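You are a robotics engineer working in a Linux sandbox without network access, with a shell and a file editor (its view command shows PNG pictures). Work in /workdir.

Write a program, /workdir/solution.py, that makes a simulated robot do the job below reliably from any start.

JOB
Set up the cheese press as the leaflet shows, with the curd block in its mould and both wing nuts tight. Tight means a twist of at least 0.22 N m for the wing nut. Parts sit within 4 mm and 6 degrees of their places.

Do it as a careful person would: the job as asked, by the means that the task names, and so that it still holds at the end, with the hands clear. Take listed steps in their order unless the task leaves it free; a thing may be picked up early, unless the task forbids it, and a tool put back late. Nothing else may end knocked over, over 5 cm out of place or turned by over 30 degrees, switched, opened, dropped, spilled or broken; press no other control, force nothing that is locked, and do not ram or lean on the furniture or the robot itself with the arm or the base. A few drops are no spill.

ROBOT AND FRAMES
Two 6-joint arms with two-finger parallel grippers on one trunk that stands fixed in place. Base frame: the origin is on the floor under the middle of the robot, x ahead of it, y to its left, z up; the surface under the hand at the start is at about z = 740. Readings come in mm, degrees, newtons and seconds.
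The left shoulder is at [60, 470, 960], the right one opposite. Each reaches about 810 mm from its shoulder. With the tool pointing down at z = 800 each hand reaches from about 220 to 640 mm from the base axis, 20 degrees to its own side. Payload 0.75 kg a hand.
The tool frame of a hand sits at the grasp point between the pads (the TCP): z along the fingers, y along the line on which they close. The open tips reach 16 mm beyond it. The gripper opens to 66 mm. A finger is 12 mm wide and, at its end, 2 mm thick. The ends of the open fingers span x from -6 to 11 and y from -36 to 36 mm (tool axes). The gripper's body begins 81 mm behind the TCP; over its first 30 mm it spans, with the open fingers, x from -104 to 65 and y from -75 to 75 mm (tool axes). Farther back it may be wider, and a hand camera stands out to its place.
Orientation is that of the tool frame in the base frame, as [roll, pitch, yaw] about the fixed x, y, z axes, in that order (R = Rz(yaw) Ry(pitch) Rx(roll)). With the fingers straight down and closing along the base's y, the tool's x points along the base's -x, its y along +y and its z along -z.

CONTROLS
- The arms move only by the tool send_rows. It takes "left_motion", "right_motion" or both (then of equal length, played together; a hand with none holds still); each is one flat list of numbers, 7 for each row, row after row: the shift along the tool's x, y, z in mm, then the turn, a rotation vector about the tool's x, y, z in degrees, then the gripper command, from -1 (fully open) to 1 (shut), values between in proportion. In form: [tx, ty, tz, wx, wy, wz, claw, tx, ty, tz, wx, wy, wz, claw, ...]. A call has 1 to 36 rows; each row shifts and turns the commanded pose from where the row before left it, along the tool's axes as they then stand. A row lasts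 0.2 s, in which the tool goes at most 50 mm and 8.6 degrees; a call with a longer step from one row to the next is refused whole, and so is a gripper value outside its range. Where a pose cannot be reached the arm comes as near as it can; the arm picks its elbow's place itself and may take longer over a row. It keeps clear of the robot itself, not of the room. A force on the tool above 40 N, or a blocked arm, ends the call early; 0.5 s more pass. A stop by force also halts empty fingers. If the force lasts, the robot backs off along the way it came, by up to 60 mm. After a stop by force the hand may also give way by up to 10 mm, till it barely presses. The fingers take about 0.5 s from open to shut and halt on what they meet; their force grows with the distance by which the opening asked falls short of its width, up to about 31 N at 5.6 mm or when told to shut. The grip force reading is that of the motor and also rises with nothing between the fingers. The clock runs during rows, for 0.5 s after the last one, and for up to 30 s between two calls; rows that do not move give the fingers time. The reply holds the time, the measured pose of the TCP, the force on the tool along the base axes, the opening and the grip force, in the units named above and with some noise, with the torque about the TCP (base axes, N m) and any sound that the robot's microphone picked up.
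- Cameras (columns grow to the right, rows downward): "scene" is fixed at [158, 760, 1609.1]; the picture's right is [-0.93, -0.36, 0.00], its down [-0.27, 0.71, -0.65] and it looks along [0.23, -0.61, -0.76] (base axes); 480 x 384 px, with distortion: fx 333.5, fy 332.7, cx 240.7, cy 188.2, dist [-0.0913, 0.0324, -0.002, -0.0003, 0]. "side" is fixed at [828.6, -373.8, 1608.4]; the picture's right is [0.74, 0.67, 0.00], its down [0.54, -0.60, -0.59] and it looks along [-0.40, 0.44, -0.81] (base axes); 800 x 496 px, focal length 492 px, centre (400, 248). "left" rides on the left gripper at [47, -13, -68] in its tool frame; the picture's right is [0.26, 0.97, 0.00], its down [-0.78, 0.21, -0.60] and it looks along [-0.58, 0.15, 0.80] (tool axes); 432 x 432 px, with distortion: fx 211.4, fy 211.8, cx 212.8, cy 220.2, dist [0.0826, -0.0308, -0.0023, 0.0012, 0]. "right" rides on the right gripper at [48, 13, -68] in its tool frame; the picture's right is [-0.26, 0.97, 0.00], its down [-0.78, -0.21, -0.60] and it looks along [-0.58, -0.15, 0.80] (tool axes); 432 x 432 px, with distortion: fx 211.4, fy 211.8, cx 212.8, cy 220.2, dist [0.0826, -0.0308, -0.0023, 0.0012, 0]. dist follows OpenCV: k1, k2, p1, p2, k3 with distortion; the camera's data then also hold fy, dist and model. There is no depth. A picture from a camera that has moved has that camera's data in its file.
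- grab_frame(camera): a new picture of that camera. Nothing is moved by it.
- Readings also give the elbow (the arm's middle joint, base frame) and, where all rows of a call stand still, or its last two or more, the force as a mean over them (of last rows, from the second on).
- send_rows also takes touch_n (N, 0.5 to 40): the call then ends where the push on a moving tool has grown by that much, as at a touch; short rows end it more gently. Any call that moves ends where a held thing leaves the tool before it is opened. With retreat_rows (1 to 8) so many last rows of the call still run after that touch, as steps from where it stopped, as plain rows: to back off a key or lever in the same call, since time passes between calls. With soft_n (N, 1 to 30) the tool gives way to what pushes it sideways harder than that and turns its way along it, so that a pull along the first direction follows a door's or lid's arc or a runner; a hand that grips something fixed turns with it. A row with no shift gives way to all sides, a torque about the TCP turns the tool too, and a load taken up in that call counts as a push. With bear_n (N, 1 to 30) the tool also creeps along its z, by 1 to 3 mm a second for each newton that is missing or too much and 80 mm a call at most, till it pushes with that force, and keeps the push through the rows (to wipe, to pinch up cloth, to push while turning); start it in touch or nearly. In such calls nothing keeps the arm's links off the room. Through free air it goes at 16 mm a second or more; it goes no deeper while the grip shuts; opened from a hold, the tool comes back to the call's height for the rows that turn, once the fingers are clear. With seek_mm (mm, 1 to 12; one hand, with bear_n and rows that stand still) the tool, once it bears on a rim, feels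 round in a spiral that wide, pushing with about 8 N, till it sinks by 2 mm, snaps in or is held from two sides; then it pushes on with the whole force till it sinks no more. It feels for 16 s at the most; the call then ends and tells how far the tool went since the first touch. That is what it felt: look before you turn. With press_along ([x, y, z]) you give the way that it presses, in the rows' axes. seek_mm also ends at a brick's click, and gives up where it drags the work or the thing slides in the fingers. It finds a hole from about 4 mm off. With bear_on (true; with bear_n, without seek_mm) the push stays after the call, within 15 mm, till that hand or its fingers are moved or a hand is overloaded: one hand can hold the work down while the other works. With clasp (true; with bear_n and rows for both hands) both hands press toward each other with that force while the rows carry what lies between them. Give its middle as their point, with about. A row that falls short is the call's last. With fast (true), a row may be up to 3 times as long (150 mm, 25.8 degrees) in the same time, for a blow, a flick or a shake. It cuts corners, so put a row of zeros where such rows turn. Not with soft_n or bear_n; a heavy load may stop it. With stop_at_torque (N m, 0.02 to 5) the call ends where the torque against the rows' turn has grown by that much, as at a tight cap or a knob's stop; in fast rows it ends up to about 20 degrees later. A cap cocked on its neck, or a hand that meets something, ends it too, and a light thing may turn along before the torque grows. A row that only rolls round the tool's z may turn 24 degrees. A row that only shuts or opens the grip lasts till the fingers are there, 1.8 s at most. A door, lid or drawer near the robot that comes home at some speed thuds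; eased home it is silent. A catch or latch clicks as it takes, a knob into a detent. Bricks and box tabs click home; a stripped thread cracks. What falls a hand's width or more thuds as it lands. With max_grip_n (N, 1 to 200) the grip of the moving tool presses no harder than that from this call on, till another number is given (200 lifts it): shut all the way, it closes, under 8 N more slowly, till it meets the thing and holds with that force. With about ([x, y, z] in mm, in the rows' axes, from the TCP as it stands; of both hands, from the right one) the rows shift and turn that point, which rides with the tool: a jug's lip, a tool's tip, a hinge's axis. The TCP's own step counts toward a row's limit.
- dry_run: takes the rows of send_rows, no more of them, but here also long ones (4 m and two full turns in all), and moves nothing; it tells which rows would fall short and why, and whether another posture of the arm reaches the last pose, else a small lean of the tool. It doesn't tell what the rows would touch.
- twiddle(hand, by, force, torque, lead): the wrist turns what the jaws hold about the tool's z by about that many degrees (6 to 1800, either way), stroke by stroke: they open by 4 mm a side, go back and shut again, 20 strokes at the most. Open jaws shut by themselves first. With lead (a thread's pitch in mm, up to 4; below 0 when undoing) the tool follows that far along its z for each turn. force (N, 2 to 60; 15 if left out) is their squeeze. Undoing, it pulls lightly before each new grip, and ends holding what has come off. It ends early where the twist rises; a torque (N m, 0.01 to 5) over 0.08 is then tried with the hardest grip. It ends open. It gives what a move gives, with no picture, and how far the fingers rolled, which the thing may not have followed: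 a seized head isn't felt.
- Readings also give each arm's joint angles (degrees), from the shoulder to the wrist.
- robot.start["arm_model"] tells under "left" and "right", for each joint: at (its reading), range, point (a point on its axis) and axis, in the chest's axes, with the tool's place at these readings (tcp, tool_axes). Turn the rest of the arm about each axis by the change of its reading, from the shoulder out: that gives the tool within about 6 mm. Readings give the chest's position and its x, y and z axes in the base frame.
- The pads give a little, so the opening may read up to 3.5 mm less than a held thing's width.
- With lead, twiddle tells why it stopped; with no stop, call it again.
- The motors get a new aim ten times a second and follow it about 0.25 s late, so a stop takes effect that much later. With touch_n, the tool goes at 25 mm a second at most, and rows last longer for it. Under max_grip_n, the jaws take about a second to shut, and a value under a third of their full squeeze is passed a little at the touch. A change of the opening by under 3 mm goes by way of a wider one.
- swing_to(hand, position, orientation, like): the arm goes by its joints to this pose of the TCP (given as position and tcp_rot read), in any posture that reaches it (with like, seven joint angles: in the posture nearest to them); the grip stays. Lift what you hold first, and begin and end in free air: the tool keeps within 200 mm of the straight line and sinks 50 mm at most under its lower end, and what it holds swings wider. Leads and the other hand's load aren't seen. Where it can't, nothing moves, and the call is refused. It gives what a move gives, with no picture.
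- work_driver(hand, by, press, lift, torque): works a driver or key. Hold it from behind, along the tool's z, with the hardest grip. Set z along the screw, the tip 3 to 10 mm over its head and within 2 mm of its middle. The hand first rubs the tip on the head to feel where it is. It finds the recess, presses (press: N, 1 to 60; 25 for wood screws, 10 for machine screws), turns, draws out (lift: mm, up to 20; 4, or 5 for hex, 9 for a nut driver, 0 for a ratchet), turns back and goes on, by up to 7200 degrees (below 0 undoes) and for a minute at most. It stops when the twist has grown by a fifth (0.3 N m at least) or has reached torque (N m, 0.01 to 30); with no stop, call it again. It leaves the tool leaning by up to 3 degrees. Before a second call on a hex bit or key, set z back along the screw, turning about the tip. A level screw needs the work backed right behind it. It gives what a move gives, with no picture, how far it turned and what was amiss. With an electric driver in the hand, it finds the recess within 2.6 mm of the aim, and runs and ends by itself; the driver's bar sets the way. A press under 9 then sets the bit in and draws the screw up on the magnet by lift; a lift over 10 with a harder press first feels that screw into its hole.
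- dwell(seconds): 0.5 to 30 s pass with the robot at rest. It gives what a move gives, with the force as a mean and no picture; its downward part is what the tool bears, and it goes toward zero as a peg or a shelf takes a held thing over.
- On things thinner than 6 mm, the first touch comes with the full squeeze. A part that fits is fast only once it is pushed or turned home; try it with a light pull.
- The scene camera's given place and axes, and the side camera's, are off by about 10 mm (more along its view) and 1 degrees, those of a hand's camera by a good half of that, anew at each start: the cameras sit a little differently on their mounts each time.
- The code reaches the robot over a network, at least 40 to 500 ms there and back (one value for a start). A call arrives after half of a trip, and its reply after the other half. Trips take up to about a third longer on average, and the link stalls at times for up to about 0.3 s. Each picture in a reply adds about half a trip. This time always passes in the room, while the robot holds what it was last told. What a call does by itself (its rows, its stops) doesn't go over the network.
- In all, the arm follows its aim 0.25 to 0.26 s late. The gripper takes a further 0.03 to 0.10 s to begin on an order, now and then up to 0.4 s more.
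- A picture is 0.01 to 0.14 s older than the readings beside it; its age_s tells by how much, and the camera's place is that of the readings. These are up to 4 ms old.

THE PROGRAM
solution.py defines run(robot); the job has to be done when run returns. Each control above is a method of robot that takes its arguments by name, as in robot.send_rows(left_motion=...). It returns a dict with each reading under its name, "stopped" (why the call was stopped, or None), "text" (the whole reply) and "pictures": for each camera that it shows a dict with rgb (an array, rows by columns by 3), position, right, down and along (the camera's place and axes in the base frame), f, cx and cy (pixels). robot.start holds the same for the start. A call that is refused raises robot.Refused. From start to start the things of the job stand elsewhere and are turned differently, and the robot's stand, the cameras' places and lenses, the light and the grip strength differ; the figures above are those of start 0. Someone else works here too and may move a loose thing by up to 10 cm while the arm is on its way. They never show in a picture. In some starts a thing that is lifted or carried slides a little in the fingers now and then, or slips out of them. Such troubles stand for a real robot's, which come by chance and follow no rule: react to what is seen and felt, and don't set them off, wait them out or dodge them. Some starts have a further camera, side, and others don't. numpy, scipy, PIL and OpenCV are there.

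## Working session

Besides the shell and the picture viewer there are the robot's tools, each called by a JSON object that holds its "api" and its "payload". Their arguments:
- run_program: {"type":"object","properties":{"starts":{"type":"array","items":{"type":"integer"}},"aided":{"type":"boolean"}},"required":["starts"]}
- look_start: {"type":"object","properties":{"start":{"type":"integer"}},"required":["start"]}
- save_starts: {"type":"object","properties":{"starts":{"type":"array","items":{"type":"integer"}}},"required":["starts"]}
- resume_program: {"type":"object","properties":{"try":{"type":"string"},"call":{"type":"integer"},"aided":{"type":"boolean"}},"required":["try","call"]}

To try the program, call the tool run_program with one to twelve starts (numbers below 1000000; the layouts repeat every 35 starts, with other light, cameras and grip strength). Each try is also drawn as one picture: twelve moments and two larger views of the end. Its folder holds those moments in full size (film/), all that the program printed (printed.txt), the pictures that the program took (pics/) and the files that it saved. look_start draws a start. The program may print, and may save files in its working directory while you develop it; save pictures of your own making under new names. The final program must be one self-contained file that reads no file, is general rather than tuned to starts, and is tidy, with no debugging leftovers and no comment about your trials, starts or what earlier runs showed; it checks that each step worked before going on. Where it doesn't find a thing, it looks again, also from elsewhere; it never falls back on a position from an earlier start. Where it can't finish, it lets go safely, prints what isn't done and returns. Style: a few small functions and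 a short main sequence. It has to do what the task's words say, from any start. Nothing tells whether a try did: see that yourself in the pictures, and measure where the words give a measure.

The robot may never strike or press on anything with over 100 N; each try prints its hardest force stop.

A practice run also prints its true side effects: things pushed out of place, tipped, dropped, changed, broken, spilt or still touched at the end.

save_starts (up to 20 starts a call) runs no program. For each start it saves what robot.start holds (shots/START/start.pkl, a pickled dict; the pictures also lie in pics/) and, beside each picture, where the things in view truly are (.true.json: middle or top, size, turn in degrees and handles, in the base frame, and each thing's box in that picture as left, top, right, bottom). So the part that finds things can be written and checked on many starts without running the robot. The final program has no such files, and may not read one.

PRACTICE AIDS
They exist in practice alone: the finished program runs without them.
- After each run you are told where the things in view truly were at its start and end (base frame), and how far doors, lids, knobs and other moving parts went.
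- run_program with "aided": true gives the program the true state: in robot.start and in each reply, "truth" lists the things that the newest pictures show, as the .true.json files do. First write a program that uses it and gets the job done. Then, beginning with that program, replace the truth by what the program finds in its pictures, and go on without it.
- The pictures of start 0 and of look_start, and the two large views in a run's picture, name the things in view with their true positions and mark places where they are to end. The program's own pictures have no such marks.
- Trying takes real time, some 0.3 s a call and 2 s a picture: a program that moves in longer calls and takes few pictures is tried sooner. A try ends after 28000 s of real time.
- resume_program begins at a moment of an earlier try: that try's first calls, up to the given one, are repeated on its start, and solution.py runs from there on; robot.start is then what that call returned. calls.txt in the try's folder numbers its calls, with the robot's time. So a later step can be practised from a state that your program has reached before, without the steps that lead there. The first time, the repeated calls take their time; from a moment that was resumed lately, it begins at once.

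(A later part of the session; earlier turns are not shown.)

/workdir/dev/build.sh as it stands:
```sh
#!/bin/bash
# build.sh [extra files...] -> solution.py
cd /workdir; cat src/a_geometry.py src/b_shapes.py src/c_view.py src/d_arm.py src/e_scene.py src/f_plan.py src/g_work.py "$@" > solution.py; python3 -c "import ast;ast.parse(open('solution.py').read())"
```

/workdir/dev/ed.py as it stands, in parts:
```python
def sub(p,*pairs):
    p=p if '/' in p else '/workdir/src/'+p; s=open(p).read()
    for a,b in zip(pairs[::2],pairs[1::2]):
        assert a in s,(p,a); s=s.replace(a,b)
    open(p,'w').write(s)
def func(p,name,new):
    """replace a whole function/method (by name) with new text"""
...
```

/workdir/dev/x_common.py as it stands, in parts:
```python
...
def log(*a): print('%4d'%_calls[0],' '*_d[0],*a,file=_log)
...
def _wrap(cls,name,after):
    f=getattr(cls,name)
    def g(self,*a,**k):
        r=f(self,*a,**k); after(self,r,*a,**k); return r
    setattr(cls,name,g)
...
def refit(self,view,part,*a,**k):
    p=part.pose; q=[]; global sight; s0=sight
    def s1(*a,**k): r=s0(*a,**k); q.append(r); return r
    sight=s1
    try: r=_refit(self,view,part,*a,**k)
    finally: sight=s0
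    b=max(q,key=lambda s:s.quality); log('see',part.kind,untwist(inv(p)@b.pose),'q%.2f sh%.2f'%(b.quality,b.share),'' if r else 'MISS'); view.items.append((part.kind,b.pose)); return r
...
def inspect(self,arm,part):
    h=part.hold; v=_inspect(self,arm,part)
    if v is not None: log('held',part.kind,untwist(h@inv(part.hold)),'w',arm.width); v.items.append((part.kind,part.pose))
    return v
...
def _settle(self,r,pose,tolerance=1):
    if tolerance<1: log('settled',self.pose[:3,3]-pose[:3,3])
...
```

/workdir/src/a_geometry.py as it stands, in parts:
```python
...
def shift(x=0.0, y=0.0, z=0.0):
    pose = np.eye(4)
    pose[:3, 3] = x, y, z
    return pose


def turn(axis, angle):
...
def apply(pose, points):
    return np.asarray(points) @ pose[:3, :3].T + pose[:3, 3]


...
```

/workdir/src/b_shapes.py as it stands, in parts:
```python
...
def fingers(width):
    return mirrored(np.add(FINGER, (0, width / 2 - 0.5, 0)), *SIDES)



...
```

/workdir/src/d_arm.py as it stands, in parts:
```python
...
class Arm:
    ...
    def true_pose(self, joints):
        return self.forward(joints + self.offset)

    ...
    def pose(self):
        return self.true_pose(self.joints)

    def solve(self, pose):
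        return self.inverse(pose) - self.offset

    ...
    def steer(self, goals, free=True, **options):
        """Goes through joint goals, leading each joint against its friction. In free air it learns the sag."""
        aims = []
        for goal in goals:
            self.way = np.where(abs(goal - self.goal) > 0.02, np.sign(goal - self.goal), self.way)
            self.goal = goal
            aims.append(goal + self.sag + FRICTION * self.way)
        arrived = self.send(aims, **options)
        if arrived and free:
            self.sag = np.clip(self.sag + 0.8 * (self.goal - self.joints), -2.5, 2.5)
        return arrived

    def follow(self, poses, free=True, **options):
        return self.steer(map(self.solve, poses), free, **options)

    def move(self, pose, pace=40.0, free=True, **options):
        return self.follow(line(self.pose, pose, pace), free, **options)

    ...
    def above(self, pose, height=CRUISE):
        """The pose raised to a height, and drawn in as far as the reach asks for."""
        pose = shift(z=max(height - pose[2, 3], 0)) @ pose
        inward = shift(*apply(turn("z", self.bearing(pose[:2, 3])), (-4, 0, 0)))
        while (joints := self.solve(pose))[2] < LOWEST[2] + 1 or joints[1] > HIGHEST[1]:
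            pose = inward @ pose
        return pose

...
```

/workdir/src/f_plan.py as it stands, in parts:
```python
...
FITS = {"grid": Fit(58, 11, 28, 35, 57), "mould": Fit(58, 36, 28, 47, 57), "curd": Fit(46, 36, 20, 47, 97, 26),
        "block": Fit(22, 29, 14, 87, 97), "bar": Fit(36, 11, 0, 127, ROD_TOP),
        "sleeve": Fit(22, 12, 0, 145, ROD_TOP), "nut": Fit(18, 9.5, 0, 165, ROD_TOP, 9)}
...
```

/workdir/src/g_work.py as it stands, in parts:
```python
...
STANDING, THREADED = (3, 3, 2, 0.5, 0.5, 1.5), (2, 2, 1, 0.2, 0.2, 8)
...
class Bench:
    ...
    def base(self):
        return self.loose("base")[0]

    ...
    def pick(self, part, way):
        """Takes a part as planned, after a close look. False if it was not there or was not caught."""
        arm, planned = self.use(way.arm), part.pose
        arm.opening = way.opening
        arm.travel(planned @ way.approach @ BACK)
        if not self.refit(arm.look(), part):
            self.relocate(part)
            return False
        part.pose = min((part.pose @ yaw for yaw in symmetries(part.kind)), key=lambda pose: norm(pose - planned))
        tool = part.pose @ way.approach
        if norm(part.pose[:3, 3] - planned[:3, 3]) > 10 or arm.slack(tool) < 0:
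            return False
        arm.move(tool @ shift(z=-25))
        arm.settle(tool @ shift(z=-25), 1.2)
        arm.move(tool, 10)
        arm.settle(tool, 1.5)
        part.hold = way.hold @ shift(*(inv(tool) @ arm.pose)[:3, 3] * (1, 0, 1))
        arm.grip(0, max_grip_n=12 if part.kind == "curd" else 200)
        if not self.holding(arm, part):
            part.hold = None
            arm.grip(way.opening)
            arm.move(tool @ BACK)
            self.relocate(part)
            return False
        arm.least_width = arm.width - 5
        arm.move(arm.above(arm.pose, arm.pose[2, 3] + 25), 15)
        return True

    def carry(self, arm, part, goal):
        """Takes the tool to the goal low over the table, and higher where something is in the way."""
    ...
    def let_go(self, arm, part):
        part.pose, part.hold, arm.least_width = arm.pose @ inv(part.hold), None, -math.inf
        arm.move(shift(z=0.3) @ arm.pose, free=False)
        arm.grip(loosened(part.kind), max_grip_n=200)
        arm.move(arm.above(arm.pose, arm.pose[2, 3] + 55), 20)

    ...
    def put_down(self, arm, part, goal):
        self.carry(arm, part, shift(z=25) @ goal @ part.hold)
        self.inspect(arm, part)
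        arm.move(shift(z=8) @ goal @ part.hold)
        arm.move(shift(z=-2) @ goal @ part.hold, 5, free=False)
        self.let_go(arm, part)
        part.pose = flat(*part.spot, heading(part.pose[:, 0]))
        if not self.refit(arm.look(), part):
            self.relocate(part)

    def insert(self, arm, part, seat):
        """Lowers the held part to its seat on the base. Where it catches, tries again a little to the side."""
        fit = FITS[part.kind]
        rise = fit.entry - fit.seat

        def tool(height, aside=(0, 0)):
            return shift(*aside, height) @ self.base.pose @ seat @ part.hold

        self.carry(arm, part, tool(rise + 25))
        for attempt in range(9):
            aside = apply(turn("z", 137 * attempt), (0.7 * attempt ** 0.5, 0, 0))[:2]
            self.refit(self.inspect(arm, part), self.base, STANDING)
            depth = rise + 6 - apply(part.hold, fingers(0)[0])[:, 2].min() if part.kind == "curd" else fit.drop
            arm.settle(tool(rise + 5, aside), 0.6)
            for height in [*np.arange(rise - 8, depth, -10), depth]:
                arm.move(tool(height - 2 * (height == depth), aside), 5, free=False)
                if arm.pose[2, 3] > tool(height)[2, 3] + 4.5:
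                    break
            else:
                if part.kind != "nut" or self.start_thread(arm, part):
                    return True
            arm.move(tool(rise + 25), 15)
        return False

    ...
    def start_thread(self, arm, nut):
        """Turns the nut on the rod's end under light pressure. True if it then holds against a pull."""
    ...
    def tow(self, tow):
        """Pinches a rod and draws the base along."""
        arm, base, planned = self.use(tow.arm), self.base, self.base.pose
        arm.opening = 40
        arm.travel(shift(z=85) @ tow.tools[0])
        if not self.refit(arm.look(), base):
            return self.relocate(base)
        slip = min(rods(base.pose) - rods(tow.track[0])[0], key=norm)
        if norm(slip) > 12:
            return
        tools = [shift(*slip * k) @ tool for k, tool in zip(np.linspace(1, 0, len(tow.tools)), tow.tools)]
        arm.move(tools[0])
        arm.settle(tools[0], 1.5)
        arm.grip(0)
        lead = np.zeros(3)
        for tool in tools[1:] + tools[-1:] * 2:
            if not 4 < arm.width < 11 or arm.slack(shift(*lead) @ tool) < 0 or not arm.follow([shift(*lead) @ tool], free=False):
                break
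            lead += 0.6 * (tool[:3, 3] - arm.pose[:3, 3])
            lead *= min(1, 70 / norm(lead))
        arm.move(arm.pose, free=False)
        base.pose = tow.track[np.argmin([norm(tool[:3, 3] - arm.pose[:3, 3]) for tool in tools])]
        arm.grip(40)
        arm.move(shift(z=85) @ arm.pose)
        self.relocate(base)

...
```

```bash
cd /workdir && cat dev/x_common.py dev/e5.py dev/e7.py dev/ed.py dev/vw.py dev/p1.py dev/truth.py; python3 dev/truth.py | cut -c1-330
```

```text
# ---- dev helpers
import pickle,os,time,functools
np.set_printoptions(suppress=True,linewidth=200,precision=1)
def desc(T): return '(%.1f,%.1f,%.1f|%.1f t%.1f)'%(*T[:3,3],heading(T[:,0]),np.degrees(np.arccos(min(1,abs(T[2,2])))))
def st(a,l,goal=None):
    r=a.reply; log(l,'t%.0f'%r['t'],desc(a.pose),'err',None if goal is None else a.pose[:3,3]-goal[:3,3],'F',np.array(r[a.side+'_wrist_force']),'M',r[a.side+'_wrist_torque'],'w',a.width,r['stopped'] or '')
_log=open('trace.txt','w',buffering=1); _d=[0]; _calls=[0]; _pics=[]
def log(*a): print('%4d'%_calls[0],' '*_d[0],*a,file=_log)
def fmt(x):
    if isinstance(x,Part): return x.kind+desc(x.pose)
    if isinstance(x,Arm): return x.side[0].upper()
    if isinstance(x,Carry): return f'{x.arm.side[0].upper()}{np.degrees(np.arccos(min(1,-x.hold[2,2]))):.0f} c{x.cost:.1f} ->'+desc(x.goal)
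    if isinstance(x,Tow): return f'{x.arm.side[0].upper()} c{x.cost:.1f} ->'+desc(x.track[-1])
    if isinstance(x,np.ndarray): return desc(x) if x.shape==(4,4) else str(x)
    if isinstance(x,(View,list,tuple,dict)): return ''
    return str(x)
def traced(cls,name):
    f=getattr(cls,name)
    @functools.wraps(f)
    def g(self,*a,**k):
        log(name,*[fmt(x) for x in a]); _d[0]+=1
        try: r=f(self,*a,**k)
        finally: _d[0]-=1
        if r is False: log(name,'FAILED')
        return r
    setattr(cls,name,g)
for n in ('relocate','pick','put_down','insert','tow','install','let_go','sweep','draw_near','screw','fetch_base','start_thread','recover'):
    if hasattr(Bench,n): traced(Bench,n)
def _wrap(cls,name,after):
    f=getattr(cls,name)
    def g(self,*a,**k):
        r=f(self,*a,**k); after(self,r,*a,**k); return r
    setattr(cls,name,g)
def _read(self,r,reply):
    if reply is not self.robot.start: _calls[0]+=1
    if reply['stopped']: log('STOP',self.side,reply['stopped'][:110])
_wrap(Arm,'read',_read)
def _look(self,v): _calls[0]+=1; v.n=_calls[0]; v.items=[]; _pics.append(v)
_wrap(Arm,'look',_look)
_refit=Bench.refit
def refit(self,view,part,*a,**k):
    p=part.pose; q=[]; global sight; s0=sight
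    def s1(*a,**k): r=s0(*a,**k); q.append(r); return r
    sight=s1
    try: r=_refit(self,view,part,*a,**k)
    finally: sight=s0
    b=max(q,key=lambda s:s.quality); log('see',part.kind,untwist(inv(p)@b.pose),'q%.2f sh%.2f'%(b.quality,b.share),'' if r else 'MISS'); view.items.append((part.kind,b.pose)); return r
Bench.refit=refit
_inspect=Bench.inspect
def inspect(self,arm,part):
    h=part.hold; v=_inspect(self,arm,part)
    if v is not None: log('held',part.kind,untwist(h@inv(part.hold)),'w',arm.width); v.items.append((part.kind,part.pose))
    return v
Bench.inspect=inspect
_survey=Bench.survey
def survey(self):
    s=self.robot.start; key='/tmp/sv_%s.pkl'%'_'.join('%.0f'%v for v in s['left_position']+s['right_position'])
    if os.path.exists(key) and CACHE:
        offs,P=pickle.load(open(key,'rb')); self.parts=[Part(k,p) for k,p in P]
        for a,o in zip(self.arms,offs): a.offset=o
    else:
        _survey(self); pickle.dump(([a.offset for a in self.arms],[(p.kind,p.pose) for p in self.parts]),open(key,'wb'))
    log('survey',*[fmt(p) for p in self.parts],*[a.offset for a in self.arms])
Bench.survey=survey; CACHE=True
def _settle(self,r,pose,tolerance=1):
    if tolerance<1: log('settled',self.pose[:3,3]-pose[:3,3])
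_wrap(Arm,'settle',_settle)
def _move(self,r,pose,pace=40,free=True,**k):
    if pace==5: log('lowered',self.pose[:3,3]-pose[:3,3],'F',np.array(self.reply[self.side+'_wrist_force']))
_wrap(Arm,'move',_move)
def _wind(self,r,arm,nut,*a,**k): log('wind %.0f'%r,'z%.1f'%arm.pose[2,3],'F',np.array(arm.reply[arm.side+'_wrist_force']),'M',arm.reply[arm.side+'_wrist_torque'][2],'lag %.2f'%(arm.aim-arm.joints)[5],'w',arm.width)
_wrap(Bench,'wind',_wind)
def dump():
    pickle.dump([dict(n=v.n,rgb=v.rgb,f=v.focal[0],fy=v.focal[1],cx=v.centre[0],cy=v.centre[1],dist=v.dist,pose=v.pose,blind=v.blind>.1,items=v.items,side=v.arm.side,joints=v.joints) for v in _pics],open('views.pkl','wb'))
def save(b,name):
    pickle.dump(([{k:v for k,v in vars(a).items() if k not in('robot','reply')} for a in b.arms],[(p.kind,p.pose,p.seat,p.hold) for p in b.parts],b.arms.index(b.busy)),open(name,'wb')); log('SAVED',name)
def restore(robot,name):
    A,P,i=pickle.load(open(name,'rb')); b=Bench.__new__(Bench); b.robot=robot; b.arms=[]; b.parts=[]
    for d in A: a=Arm.__new__(Arm); vars(a).update(d); a.robot=robot; a.read(robot.start); b.arms.append(a)
    for k,p,s,h in P: q=Part(k,p); q.seat=s; q.hold=h; b.parts.append(q)
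    b.busy=b.arms[i]; return b
def leave(b,a,p):
    b.let_go(a,p); a.grip(OPEN); p.seat=inv(b.base.pose)@p.pose
def run(robot):
    b=Bench(robot)
    try:
        b.survey()
        if len(b.loose('sleeve'))<2: b.parts.append(Part('sleeve',flat(553,-312,0)))
        b.fetch_base()
        for k,s in (('grid',0),('mould',0),('curd',0),('block',0),('bar',0),('sleeve',-1),('sleeve',1)): b.install(k,s)
        save(b,'/tmp/s0a.pkl')
        a,p=b.install('nut',1); b.screw(a,p,1700); leave(b,a,p)
        a,p=b.install('nut',-1); b.screw(a,p,1700); b.regrip(a,p); save(b,'/tmp/s0b.pkl')
    finally: dump()
def run(robot):
    b=restore(robot,'/tmp/s0b.pkl'); a=b.busy; a.goal=a.joints; nut=[p for p in b.parts if p.hold is not None][0]; a.least_width=-99
    try:
        axis=(a.pose@inv(nut.hold))[:3,3]*(1,1,0); log('a6',a.joints,'hold',desc(nut.hold)); a.look()
        def spun(P,ang,dz): return shift(*axis)@shift(z=dz)@turn('z',-ang)@shift(*-axis)@P
        def wind(P,ang,dz=0,**k): 
            n=int(abs(ang)/7)+1; return a.follow([spun(P,ang*(i+1)/n,dz) for i in range(n)],free=False,**k)
        P=a.pose
        for k in range(int((160-a.joints[5])/60)):
            wind(a.pose if 0 else P,60,-3); P=spun(P,60,0); st(a,'turn')
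        a.move(shift(z=6)@a.pose,free=False); st(a,'pull'); a.look()
        a.move(shift(z=-6)@a.pose,free=False); st(a,'back')
        for n in range(6):
            P=a.pose; a.move(P,free=False); a.grip(58); wind(P,-180); P=spun(P,-180,0); st(a,'back',P); 
            if n<2: a.look()
            a.grip(0); wind(P,180,-1.5); st(a,'stroke')
        save(b,'/tmp/s0c.pkl')
    finally: dump()
def sub(p,*pairs):
    p=p if '/' in p else '/workdir/src/'+p; s=open(p).read()
    for a,b in zip(pairs[::2],pairs[1::2]):
        assert a in s,(p,a); s=s.replace(a,b)
    open(p,'w').write(s)
def func(p,name,new):
    """replace a whole function/method (by name) with new text"""
    import re
    p=p if '/' in p else '/workdir/src/'+p; s=open(p).read()
    m=re.search(r'^( *)(?:@[^\n]*\n *)*def '+name+r'\(',s,re.M); assert m,name
    d=s.index('def '+name+'(',m.start()); ind=len(m.group(1))
    e=re.compile(r'\n+(?= {0,%d}\S)'%ind).search(s,d); end=e.start() if e else len(s.rstrip('\n'))
    open(p,'w').write(s[:m.start()]+new.strip('\n')+s[end:])
# vw.py RUN n1 n2 ... : overlays of the traced pictures -> view/a.png
import sys; sys.path.insert(0,'dev')
from dv import *
args=[a for a in sys.argv[2:] if a[0]!='-']; opt=[a for a in sys.argv[2:] if a[0]=='-']
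V=pickle.load(open(glob.glob(f'runs/{sys.argv[1]}*/views.pkl')[0],'rb')); ims=[]
for d in V:
    if str(d['n']) in args:
        v=View(d); v.pose=d['pose']; v.blind=d['blind'].astype(np.float32)
        ims.append(draw(v,[(SHAPES[k],p,(0,255,0) if i==0 else (255,0,255)) for i,(k,p) in enumerate(d['items']) if '-n' not in opt],zoom='-z' in opt,label=str(d['n']),blind=False))
mosaic(ims,min(len(ims),4 if len(ims)!=6 else 3))
# offline planning on the true layouts
import sys; sys.path.insert(0,'dev')
from dv import *
load('d_arm','e_scene','f_plan',g=globals())
find_mount=lambda p,n,w:n
def world(s):
    class R: start=pickle.load(open(f'shots/{s}/start.pkl','rb'))
    A=[Arm(R,h) for h in ('left','right')]; parts=[]
    for k,t in truth(s):
        z=t['centre'][2]-20 if k=='curd' else TABLE
        parts.append(Part(k,flat(*t['centre'][:2],t['yaw']+90*(k=='board'),z)))
    return A,parts
def D(c): 
    h=c.hold; return f"{c.arm.side[0]}{np.degrees(np.arccos(-h[2,2])):.0f}/{c.cost:.1f}"
def sim(s):
    A,parts=world(s); base=[p for p in parts if p.kind=='base'][0]; out=[]
    near=lambda p:min(A,key=lambda a:norm(a.shoulder[:2]-p.spot))
    for i in range(12):
        if min(norm(rods(base.pose)[::k]-rods(STATION),axis=1).max() for k in (1,-1))<13: break
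        tow,track,blk=plan_tows(A,base,[p for p in parts if p is not base])
        for p in blk:
            c=plan_shift(A,p,near(p),solids(parts,p),track)
            if c: out.append(f'{p.kind}>{D(c)}@{c.goal[0,3]:.0f},{c.goal[1,3]:.0f}'); p.pose=c.goal
            else: out.append(f'**{p.kind} STUCK')
        base.pose=tow.track[-1]; out.append(f'TOW{tow.arm.side[0]}{tow.cost:.1f}')
    base.pose=STATION
    for kind,x in (('grid',0),('mould',0),('curd',0),('block',0),('bar',0),('sleeve',-ROD),('sleeve',ROD),('nut',-ROD),('nut',ROD)):
        seat=base.pose@shift(x,0,FITS[kind].seat); loose=[p for p in parts if p.kind==kind and p.seat is None]
        if kind=='grid':
            cu=[p for p in parts if p.kind=='curd'][0]
            if loose and gap(cu.shape,cu.pose,solids(loose))<3:
                c=plan_shift(A,cu,A[0],solids(parts,cu),[])
                if c: cu.pose=c.goal; out.append('curd>'+D(c))
                else: out.append('**curd STUCK')
        if not loose: out.append('no '+kind); continue
        for i in range(4):
            W=[(c,p) for p in loose for c in [plan_seating(A,p,seat,solids(parts,p))] if c]
            if W: c,p=min(W,key=lambda w:w[0].cost); out.append(f'{kind}={D(c)}'); break
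            tk=A[1] if x<0 else None
            p=min(loose,key=lambda p:norm((tk or near(p)).shoulder[:2]-p.spot)); c=plan_shift(A,p,tk or near(p),solids(parts,p),[])
            if not c: out.append(f'**{kind} FAR'); break
            p.pose=c.goal; out.append(f'{kind}>{D(c)}@{c.goal[0,3]:.0f},{c.goal[1,3]:.0f}')
        p.pose=p.seat=seat
    return ' '.join(out)
if __name__=='__main__':
    for s in map(int,sys.argv[1:]): t=time.time(); print(s,sim(s),f'[{time.time()-t:.0f}s]',flush=True)
import json,glob
def truth(s):
    T=[]
    for f in glob.glob(f'/workdir/shots/{s}/pics/*.true.json'):
        for t in json.load(open(f))['things']:
            if not any(u['name']==t['name'] and u['centre']==t['centre'] for u in T): T.append(t)
    return sorted(T,key=lambda t:t['name'])
if __name__=='__main__':
  sizes={}
  for s in range(35):
    T=truth(s)
    print(s,' | '.join(f"{t['name'].split()[0][:4]+t['name'].split()[-1][:2]} {t['centre'][0]:.0f},{t['centre'][1]:.0f},{t['yaw']:.0f}"+(f" T{t['tilt']}" if t['tilt'] else '') for t in T))
    for t in T: sizes.setdefault(t['name'],set()).add((tuple(t['size']),tuple(t['foot_top_z'])))
  print(sizes)
0 cheemo 450,363,28 | crosba 376,-235,-2 | curdbl 459,534,130 | draigr 525,228,-131 | presba 501,44,8 | presbl 301,-108,-159 | spacsl 551,-316,72 | spacsl 250,99,-51 | wingnu 332,134,-102 | wingnu 548,-208,49
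1 cheemo 338,112,94 | crosba 537,-326,80 | curdbl 474,330,-45 T10 | curdbo 525,400,-85 | draigr 602,253,87 | leafle 766,69,-87 | presba 516,17,63 | presbl 348,-283,33 | spacsl 390,-416,94 | spacsl 670,-278,-102 | wingnu 283,-3,107 | wingnu 315,-151,104
2 cheemo 440,251,-78 | crosba 340,-181,23 | curdbl 333,207,-42 | curdbo 470,370,-90 | draigr 553,245,-71 | presba 480,20,-90 | presbl 354,-337,-14 | spacsl 634,-334,-97 | spacsl 330,-70,72 | wingnu 609,53,-171 | wingnu 515,-265,-113
3 cheemo 472,255,68 | crosba 542,-196,172 | curdbl 571,462,162 T17 | curdbo 512,383,-83 | draigr 303,96,120 | presba 537,21,97 | presbl 412,-317,-6 | spacsl 285,-221,-63 | spacsl 593,-279,-113 | wingnu 384,-26,124 | wingnu 283,-139,137
4 cheemo 423,225,166 | crosba 602,-1,-86 | curdbl 494,482,1 T22 | draigr 305,23,-117 | presba 480,-18,-90 | presbl 476,-233,49 | spacsl 284,-150,-58 | spacsl 606,-325,-2 | wingnu 489,-363,24 | wingnu 328,-307,166
5 cheemo 393,336,-63 | crosba 406,-370,8 | curdbl 588,407,105 | curdbo 552,429,-58 | draigr 524,239,78 | presba 321,78,-11 | presbl 377,-127,-92 | spacsl 510,41,100 | spacsl 458,-227,140 | wingnu 522,87,-177 | wingnu 460,-119,152
6 cheemo 409,237,111 | crosba 684,-293,-12 | curdbl 591,313,36 | curdbo 470,420,-90 | draigr 473,87,-141 | presba 400,-73,2 | presbl 333,95,-47 | spacsl 409,-324,98 | spacsl 278,-221,-66 | wingnu 579,-185,-148 | wingnu 456,-255,115
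7 cheemo 395,318,28 | crosba 705,-195,91 | curdbl 536,288,30 T9 | curdbo 470,470,-90 | draigr 534,346,164 | leafle 720,193,-86 | presba 496,85,-94 | presbl 530,-289,14 | spacsl 408,-87,23 | spacsl 462,-164,89 | wingnu 346,199,-3 | wingnu 395,-190,66
8 cheemo 389,223,-177 | crosba 653,-451,74 | curdbl 434,375,-174 | curdbo 457,338,-73 | draigr 636,206,10 | presba 401,-17,-50 | presbl 526,-240,-12 | spacsl 630,-281,105 | spacsl 416,-260,116 | wingnu 597,-20,59 | wingnu 267,-309,76
9 cheemo 417,257,10 | crosba 414,-475,131 | curdbl 545,205,-139 | draigr 547,215,-112 | presba 428,-19,-44 | presbl 449,-232,-87 | spacsl 607,-57,118 | spacsl 388,-206,-129 | wingnu 561,-252,10 | wingnu 316,-233,12
10 cheemo 423,265,14 | crosba 611,55,56 | curdbl 477,406,62 | curdbo 426,428,-84 | draigr 605,319,-166 | presba 397,43,70 | presbl 332,-240,-119 | spacsl 510,-225,157 | spacsl 659,-129,92 | wingnu 561,-308,179 | wingnu 455,-211,40
11 cheemo 386,116,179 | crosba 532,-322,-91 | curdbl 344,339,120 T12 | curdbo 364,276,-104 | draigr 533,165,-60 | presba 460,-61,-155 | presbl 351,-347,81 | spacsl 331,-492,-103 | spacsl 467,-431,-116 | wingnu 448,-368,33 | wingnu 593,-357,37
12 cheemo 339,142,19 | crosba 674,-306,-47 | curdbl 502,334,75 T15 | draigr 510,151,-70 | presba 338,-15,-174 | presbl 603,-59,89 | spacsl 372,-189,-82 | spacsl 402,-254,-150 | wingnu 426,-381,128 | wingnu 509,-221,56
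13 cheemo 377,225,167 | crosba 589,-257,91 | curdbl 605,453,17 | draigr 541,289,-92 | presba 498,38,-94 | presbl 344,-20,-141 | spacsl 516,-163,148 | spacsl 447,-237,-140 | wingnu 677,-204,119 | wingnu 630,50,-101
14 cheemo 249,113,-81 | crosba 594,-241,-95 | curdbl 382,493,56 | draigr 562,267,-51 | presba 488,51,-166 | presbl 430,-159,-42 | spacsl 527,-354,-101 | spacsl 331,-282,80 | wingnu 312,-213,130 | wingnu 468,-264,-66
15 cheemo 246,191,-34 | crosba 578,-199,5 | curdbl 552,492,99 T19 | draigr 521,254,100 | presba 489,44,-92 | presbl 231,-116,-122 | spacsl 440,-399,180 | spacsl 330,-304,36 | wingnu 293,-5,139 | wingnu 499,-398,20
16 cheemo 641,81,102 | crosba 639,-170,95 | curdbl 316,344,-45 T9 | draigr 407,326,-173 | presba 436,149,177 | presbl 510,-310,-172 | spacsl 507,-127,-107 | spacsl 398,-330,134 | wingnu 424,-65,-140 | wingnu 428,11,11
17 cheemo 331,238,34 | crosba 621,-57,-89 | curdbl 662,276,171 T7 | curdbo 470,370,-90 | draigr 590,237,-88 | presba 412,44,-14 | presbl 508,-158,-26 | spacsl 348,-198,26 | spacsl 652,-319,-46 | wingnu 405,-141,103 | wingnu 457,-324,-24
18 cheemo 446,168,-143 | crosba 674,-432,-47 | curdbl 641,159,164 T18 | draigr 651,237,84 | presba 407,-52,-121 | presbl 642,-100,-71 | spacsl 410,-337,49 | spacsl 300,-298,-94 | wingnu 367,-245,47 | wingnu 478,-295,175
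19 cheemo 336,286,-66 | crosba 720,-172,-43 | curdbl 650,365,-154 | curdbo 570,470,-90 | draigr 611,346,-168 | presba 580,120,-90 | presbl 401,90,-124 | spacsl 422,-127,-150 | spacsl 454,-232,-54 | wingnu 576,-202,-73 | wingnu 700,211,-103
20 cheemo 317,120,-46 | crosba 501,-152,-165 | curdbl 519,403,10 | curdbo 560,387,-102 | draigr 589,241,168 | presba 521,40,-86 | presbl 640,-294,121 | spacsl 402,-320,96 | spacsl 361,-326,170 | wingnu 260,-134,56 | wingnu 369,6,8
21 cheemo 443,327,169 | crosba 622,-217,-116 | curdbl 378,464,-64 | curdbo 413,433,-87 | draigr 587,306,119 | leafle 771,138,-96 | presba 385,131,0 | presbl 287,-25,106 | spacsl 422,-114,-158 | spacsl 465,-212,-88 | wingnu 555,92,-71 | wingnu 517,-177,-87
22 cheemo 312,266,-82 | crosba 626,-122,-169 | curdbl 490,543,-43 T9 | curdbo 594,553,-74 | draigr 612,366,-99 | presba 548,136,-63 | presbl 330,-35,27 | spacsl 482,-205,-115 | spacsl 430,-220,172 | wingnu 346,150,-41 | wingnu 440,-278,126
23 cheemo 442,261,-25 | crosba 649,-171,-93 | curdbl 666,450,154 T12 | draigr 606,128,90 | presba 377,25,-4 | presbl 382,-142,-44 | spacsl 575,-122,-18 | spacsl 539,-63,86 | wingnu 496,-259,30 | wingnu 440,-319,139
24 cheemo 258,199,107 | crosba 700,-174,-170 | curdbl 477,319,-72 | curdbo 470,470,-90 | draigr 588,311,-1 | leafle 769,158,-93 | presba 469,110,4 | presbl 354,-107,10 | spacsl 450,-42,-36 | spacsl 400,-30,2 | wingnu 472,-96,141 | wingnu 370,-254,-15
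25 cheemo 305,134,-20 | crosba 578,-495,137 | curdbl 592,203,17 | curdbo 495,302,-101 | draigr 482,165,-100 | presba 480,-80,-90 | presbl 327,-131,178 | spacsl 611,-107,-123 | spacsl 270,-350,-76 | wingnu 389,-352,174 | wingnu 350,-409,58
26 cheemo 481,293,92 | crosba 656,-272,114 | curdbl 514,522,-69 T8 | curdbo 468,445,-106 | draigr 607,298,101 | presba 519,45,-78 | presbl 379,-344,-154 | spacsl 434,-199,-135 | spacsl 494,-174,164 | wingnu 335,92,-19 | wingnu 687,108,110
27 cheemo 522,324,-83 | crosba 659,-162,-75 | curdbl 631,323,-114 | curdbo 520,470,-90 | draigr 321,294,110 | presba 451,102,22 | presbl 282,-133,69 | spacsl 627,82,112 | spacsl 503,-180,28 | wingnu 376,-88,-11 | wingnu 568,-104,63
28 cheemo 307,201,-174 | crosba 371,-353,156 | curdbl 502,290,-81 | curdbo 520,420,-90 | draigr 604,279,-97 | presba 563,55,-89 | presbl 689,-160,-154 | spacsl 462,-124,35 | spacsl 516,-165,-175 | wingnu 414,-7,-168 | wingnu 374,-82,177
29 cheemo 364,216,122 | crosba 648,-312,-91 | curdbl 605,194,92 | curdbo 520,370,-90 | draigr 586,198,-87 | presba 529,-9,96 | presbl 345,-45,143 | spacsl 467,-328,-159 | spacsl 544,-286,-69 | wingnu 506,-236,-17 | wingnu 686,-107,112
30 cheemo 440,301,22 | crosba 613,-193,-79 | curdbl 361,507,-48 T7 | curdbo 413,430,-71 | draigr 595,346,76 | presba 438,96,-101 | presbl 461,-185,58 | spacsl 264,-255,-26 | spacsl 336,-88,-93 | wingnu 580,148,-115 | wingnu 544,-186,-78
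31 cheemo 295,238,-118 | crosba 696,-267,-61 | curdbl 526,236,-59 | curdbo 470,370,-90 | draigr 529,250,-101 | presba 405,62,178 | presbl 515,-185,-154 | spacsl 386,-165,66 | spacsl 488,-451,162 | wingnu 402,-260,-147 | wingnu 321,-115,-86
32 cheemo 438,176,-32 | crosba 744,-323,167 | curdbl 502,339,92 T15 | draigr 577,202,7 | presba 388,-29,145 | presbl 299,-360,-39 | spacsl 528,-312,-105 | spacsl 595,-294,-144 | wingnu 546,-392,-170 | wingnu 485,-205,-75
33 cheemo 413,269,-66 | crosba 422,-134,-2 | curdbl 662,367,93 T20 | draigr 632,158,-89 | presba 426,59,167 | presbl 343,-433,1 | spacsl 596,-287,83 | spacsl 239,-182,-154 | wingnu 499,-243,-77 | wingnu 434,-240,-44
34 cheemo 296,151,-49 | crosba 458,-217,161 | curdbl 367,382,65 T9 | draigr 573,196,171 | leafle 735,-88,-80 | presba 506,-21,-89 | presbl 415,-504,-118 | spacsl 292,-22,-104 | spacsl 343,-28,106 | wingnu 412,-386,74 | wingnu 276,-374,0
{'cheese mould': {((104.0, 58.0, 50.0), (740.0, 790.0))}, 'cross bar': {((220.0, 36.0, 18.0), (740.0, 758.0))}, 'curd block': {((92.0, 46.0, 40.0), (740.0, 792.0)), ((92.0, 46.0, 40.0), (740.0, 794.0)), ((92.0, 46.0, 40.0), (740.0, 796.0)), ((92.0, 46.0, 40.0), (740.0, 780.0)), ((92.0, 46.0, 40.0), (740.0, 791.0)), ((92.0, 46.0,
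```

```bash
cd /workdir && ls runs && cut -c1-170 runs/017*/trace.txt | tail -n 75; tail -3 runs/017*/calls.txt | cut -c1-200
```

```text
003_start0
004_start0
005_start0
006_start0
008_start12
008_start16
008_start18
008_start19
008_start20
008_start29
008_start4
008_start7
009_start16
010_start0
011_start0
012_start0
013_start0
014_start0
015_start0
015_start4
016_start0
017_start0
018_start0
 164   pick curd(456.6,539.4,749.7|130.8 t2.1) L10 c0.5 ->(334.3,-51.7,786.9|-49.4 t0.5)
 166    see curd [-1.1  2.3  1.9  3.1  1.9  0.1] q0.65 sh1.00 
 176   insert L curd(455.5,537.0,751.6|130.8 t1.7) (0.0,0.0,47.0|180.0 t0.0)
 178    held curd [-0.9 -0.3  1.9 -0.2 -0.7  0.1] w 45.7
 178    see base [-0.5  0.1 -1.3  0.4 -0.1 -0.6] q0.57 sh0.14 
 184    settled [-0.  -1.8  3.6]
 185    lowered [-2.7  1.8 -4.8] F [ 1.7 -3.3 -1.1]
 186    lowered [-0.8  0.9  2.4] F [ 0.1  1.6 -1. ]
 187    lowered [-0.6  0.6  4.5] F [-0.4 -0.1 -0.2]
 187   let_go L curd(336.8,-52.0,864.7|-49.0 t1.6)
 190  install block 0
 190   pick block(359.5,-459.1,742.8|-177.6 t1.2) R0 c0.5 ->(334.9,-52.0,825.6|-50.0 t0.1)
 193    see block [-0.3 -0.2  0.1  0.3  0.3 -0.1] q0.73 sh1.00 
 203   insert R block(359.8,-458.9,743.0|-177.7 t1.6) (0.0,0.0,87.0|180.0 t0.0)
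 205    held block [-0.2 -0.  -0.4  0.6 -0.2  0. ] w 21.2
 205    see base [ 2.1 -1.2  1.1  0.5  0.8 -0.1] q0.48 sh0.34 
 209    settled [-0.  -0.5 -0.8]
 210    lowered [1.4 2.  8.1] F [ 1.  -0.2  4.9]
 212    held block [-0.2  0.2 -0.   0.3  0.4 -0. ] w 21.2
 212    see base [ 0.1  0.  -0.2 -0.  -0.   0. ] q0.53 sh0.31 
 218    settled [ 0.3  0.2 -0.8]
 219    lowered [-0.8  0.2  2.5] F [0.3 0.7 1.1]
 220    lowered [-0.6  0.5  4.9] F [ 1.  -0.4  1.3]
 220   let_go R block(333.9,-45.5,862.3|-50.2 t0.3)
 223  install bar 0
 223   pick bar(361.8,-280.2,740.7|-148.0 t0.5) R0 c0.6 ->(334.1,-47.6,866.4|-50.0 t0.9)
 225    see bar [-0.1 -0.   0.4  0.  -0.1 -0. ] q0.91 sh0.72 
 233   insert R bar(361.8,-280.1,741.2|-148.0 t0.5) (0.0,0.0,127.0|180.0 t0.0)
 235    held bar [-0.4  0.1 -3.  -0.2  0.8 -0. ] w 35.2
 235    see base [-0.2  0.5  0.7  0.2  0.3  0.2] q0.65 sh0.17 
 239    settled [-0.2 -0.3 -0.9]
 240    lowered [-1.   0.4  1.7] F [1.4 0.8 0.6]
 241    lowered [-1.   0.3  1.9] F [-1.1  1.   0.4]
 242    lowered [-1.3 -0.1  0.5] F [0.2 1.7 0.9]
 243    lowered [0.  0.9 8.2] F [-2.  -3.8 14.3]
 245    held bar [ 0.1  0.   0.  -0.   0.2  0. ] w 35.2
 245    see base [-0.2  0.3 -0.8 -0.   0.2  0. ] q0.62 sh0.18 
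 249    settled [0.4 0.2 0.8]
 250    lowered [1.  0.7 3.1] F [0.7 0.  0.7]
 251    lowered [0.7 0.2 1.6] F [1.  0.5 0.4]
 252    lowered [1.  0.6 3.1] F [ 1.  -0.6  0.8]
 253    lowered [1.2 1.1 8.7] F [-1.8 -3.8 14.4]
 255    held bar [-0.4  0.  -0.   0.   0.7 -0. ] w 35.2
 255    see base [-0.1  0.  -0.2 -0.   0.2  0. ] q0.62 sh0.18 
 261    settled [ 0.1 -1.2 -1.4]
 262    lowered [0.4 0.3 3.7] F [0.7 0.  0.9]
 263    lowered [0.7 0.9 4.6] F [-0.5 -0.2  1.5]
 265    held bar [-0.1 -0.   0.1 -0.  -0.  -0. ] w 35.2
 265    see base [-0.1 -0.2  0.1  0.1  0.1  0. ] q0.65 sh0.18 
 271    settled [ 0.5 -0.2 -0.2]
 272    lowered [1.4 1.  7.8] F [-0.6  0.3 12.7]
 274    held bar [ 0.   0.1 -0.1 -0.1  0.6  0. ] w 35.2
 274    see base [ 0.1 -0.1  0.1 -0.   0.1  0.1] q0.62 sh0.19 
 280    settled [ 0.  -0.7  1.9]
 281    lowered [1.9 0.8 7.1] F [-0.7 -0.7  5.7]
 283    held bar [-0.1 -0.   0.   0.   0.6  0. ] w 35.2
 283    see base [-0.1  0.2  0.5  0.3  0.1 -0.1] q0.65 sh0.19 
 289    settled [-1.1 -1.5 -3.8]
 290    lowered [-0.1  1.3  6.1] F [ 0.2 -0.3  2.2]
 292    held bar [-0.   0.  -0.1 -0.  -0.   0. ] w 35.2
 292    see base [-0.2  0.  -0.9 -0.3  0.   0.1] q0.65 sh0.18 
 298    settled [1.2 0.5 2.4]
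 299    lowered [ 1.3 -0.1  4.6] F [ 0.5 -0.4  4.7]
 301    held bar [ 0.2 -0.   0.1 -0.  -1.4  0. ] w 35.2
 301    see base [ 0.2 -0.4  1.1  0.3  0.1 -0.1] q0.68 sh0.17 
 307    settled [0.1 0.1 4.6]
 308    lowered [0.7 1.  3.4] F [0.  1.6 0.7]
 309    lowered [1.3 1.2 2.9] F [-0.2 -0.9  1.6]
 310    lowered [0.9 0.7 2.6] F [-0.9  0.9  0.7]
 311    lowered [1.6 0.8 7.9] F [-1.6 -0.4 13.5]
 313    held bar [-0.1  0.  -0.  -0.   1.   0. ] w 35.2
 313    see base [-0.1  0.1 -0.5 -0.3  0.   0.1] q0.58 sh0.19 
 319    settled [-3.  -1.4 -0.3]
 320    lowered [-0.1 -0.   7.4] F [-1.5 -0.8  9.8]
 321   insert FAILED
319 524.2 s send_rows
320 525.7 s send_rows
321 526.9 s send_rows
```

```bash
cd /workdir && cat > /tmp/p.py <<'EOF'
import sys; sys.path.insert(0,'dev')
from ed import *
func('d_arm.py','settle','''
    def settle(self, pose, tolerance=0.5):
        """Moves to the pose, then trims the waist and the wrist until the tool is plumb with it."""
        self.move(pose, 4)
        for _ in range(8):
            error = (pose - self.pose)[:2, 3]
            if norm(error) < tolerance:
                break
            slopes = [(self.true_pose(self.joints + step) - self.pose)[:2, 3] for step in np.eye(6)[[0, 4]]]
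            self.sag[[0, 4]] += np.clip(np.linalg.solve(np.transpose(slopes), error), -0.3, 0.3)
            self.steer([self.goal], free=False)

    def sink(self, pose):
        """Goes straight down to the pose or until something bears the tool. Returns the height that is left."""
        height = self.pose[2, 3] - pose[2, 3]
        while 1 < (left := self.pose[2, 3] - pose[2, 3]) < height + 7:
            steps = height - np.linspace(0, min(0.7 * left + 0.3, 6), 4)[1:]
            height = steps[-1]
            if not self.follow([shift(z=z) @ pose for z in steps], free=False):
                break
        return self.pose[2, 3] - pose[2, 3]

    def lift(self, height, pace=20.0):
        self.move(self.above(self.pose, self.pose[2, 3] + height), pace)
''')
sub('d_arm.py','self.sag + 0.8 * (self.goal','self.sag + 0.4 * (self.goal')
sub('g_work.py','''        arm.move(tool @ shift(z=-25))
        arm.settle(tool @ shift(z=-25), 1.2)
        arm.move(tool, 10)
        arm.settle(tool, 1.5)
''','''        arm.settle(tool @ shift(z=-25), 1.0)
        arm.settle(shift(z=4) @ tool, 1.0)
        arm.sink(tool)
''','arm.move(arm.above(arm.pose, arm.pose[2, 3] + 25), 15)','arm.lift(25, 12)','arm.move(arm.above(arm.pose, arm.pose[2, 3] + 55), 20)','arm.lift(55)',
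'''        arm.move(shift(z=8) @ goal @ part.hold)
        arm.move(shift(z=-2) @ goal @ part.hold, 5, free=False)
''','''        arm.move(shift(z=8) @ goal @ part.hold)
        arm.sink(shift(z=-2) @ goal @ part.hold)
''','''        arm.move(tools[0])
        arm.settle(tools[0], 1.5)
''','''        arm.move(shift(z=8) @ tools[0])
        arm.settle(tools[0], 1.5)
''')
func('g_work.py','insert','''
    def insert(self, arm, part, seat):
        """Lowers the held part to its seat on the base. Where it catches, tries again a little to the side."""
        fit = FITS[part.kind]
        height = rise = fit.entry - fit.seat

        def tool(z, aside=(0, 0)):
            return shift(*aside, z) @ self.base.pose @ seat @ part.hold

        self.carry(arm, part, tool(rise + 25))
        for attempt in range(16):
            aside = apply(turn("z", 137 * attempt), (0.6 * attempt ** 0.5, 0, 0))[:2]
            if height > rise - 6:
                arm.move(tool(rise + 20), 10)
                self.refit(self.inspect(arm, part), self.base, STANDING)
            arm.settle(tool(rise + 6 if height > rise - 6 else height + 4, aside))
            depth = rise + 4 - apply(part.hold, fingers(0)[0])[:, 2].min() if part.kind == "curd" else fit.drop
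            height = depth + arm.sink(tool(depth - 1, aside)) - 1
            if height < depth + 4 and (part.kind != "nut" or self.start_thread(arm, part)):
                return True
        return False
''')
sub('dev/x_common.py','''def _settle(self,r,pose,tolerance=1):
    if tolerance<1: log('settled',self.pose[:3,3]-pose[:3,3])''','''def _settle(self,r,pose,tolerance=.5):
    if tolerance<1: log('settled',self.pose[:3,3]-pose[:3,3])''',
'''def _move(self,r,pose,pace=40,free=True,**k):
    if pace==5: log('lowered',self.pose[:3,3]-pose[:3,3],'F',np.array(self.reply[self.side+'_wrist_force']))
_wrap(Arm,'move',_move)''','''def _sink(self,r,pose): log('sunk',self.pose[:3,3]-pose[:3,3],'F',np.array(self.reply[self.side+'_wrist_force']))
_wrap(Arm,'sink',_sink)''')
EOF
python3 /tmp/p.py && dev/build.sh dev/x_common.py dev/e5.py && ls /tmp/sv_*
```

```text
/tmp/sv_305_180_1091_341_-90_1007.pkl
```

{"api": "run_program", "payload": {"starts": [0], "aided": true}}

```text
start 0: the program ran to its end; ended at 1132 s after 661 calls; force stops 4, the hardest at 42 N; side effects: cp sleeve1 is still touched; picture: runs/019_start0/film.png
truly, at the start (base frame, mm): press base middle [501.0, 44.0, 827.0], turned 8.0 degrees; drain grid middle [525.0, 228.0, 746.0], turned -131.0 degrees; cheese mould middle [450.0, 363.0, 765.0], turned 28.0 degrees; curd block middle [459.0, 534.0, 772.0], turned 130.0 degrees; press block middle [301.0, -108.0, 760.0], turned -159.0 degrees; cross bar middle [376.0, -235.0, 749.0], turned -2.0 degrees; spacer sleeve middle [551.0, -316.0, 750.0], turned 72.0 degrees; spacer sleeve middle [250.0, 99.0, 750.0], turned -51.0 degrees; wing nut middle [332.0, 134.0, 752.0], turned -102.0 degrees; wing nut middle [548.0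, -208.0, 752.0], turned 49.0 degrees
truly, at the end (base frame, mm): press base middle [331.0, -52.0, 827.0], turned -52.0 degrees; drain grid middle [333.0, -53.0, 781.0], turned 128.0 degrees; cheese mould middle [330.0, -48.0, 831.0], turned -52.0 degrees; curd block middle [335.0, -59.0, 807.0], turned -52.0 degrees; press block middle [330.0, -47.0, 847.0], turned 128.0 degrees; cross bar middle [331.0, -52.0, 880.0], turned 128.0 degrees; spacer sleeve middle [385.0, -121.0, 908.0], turned 38.0 degrees; spacer sleeve middle [276.0, 17.0, 892.0], turned 111.0 degrees; wing nut middle [277.0, 17.0, 918.0], turned -25.0 degrees; wing nut middle [457.0, 19.0, 749.0], turned -144.0 degrees; curd board middle [533.0, 516.0, 746.0], turned -76.0 degrees
```

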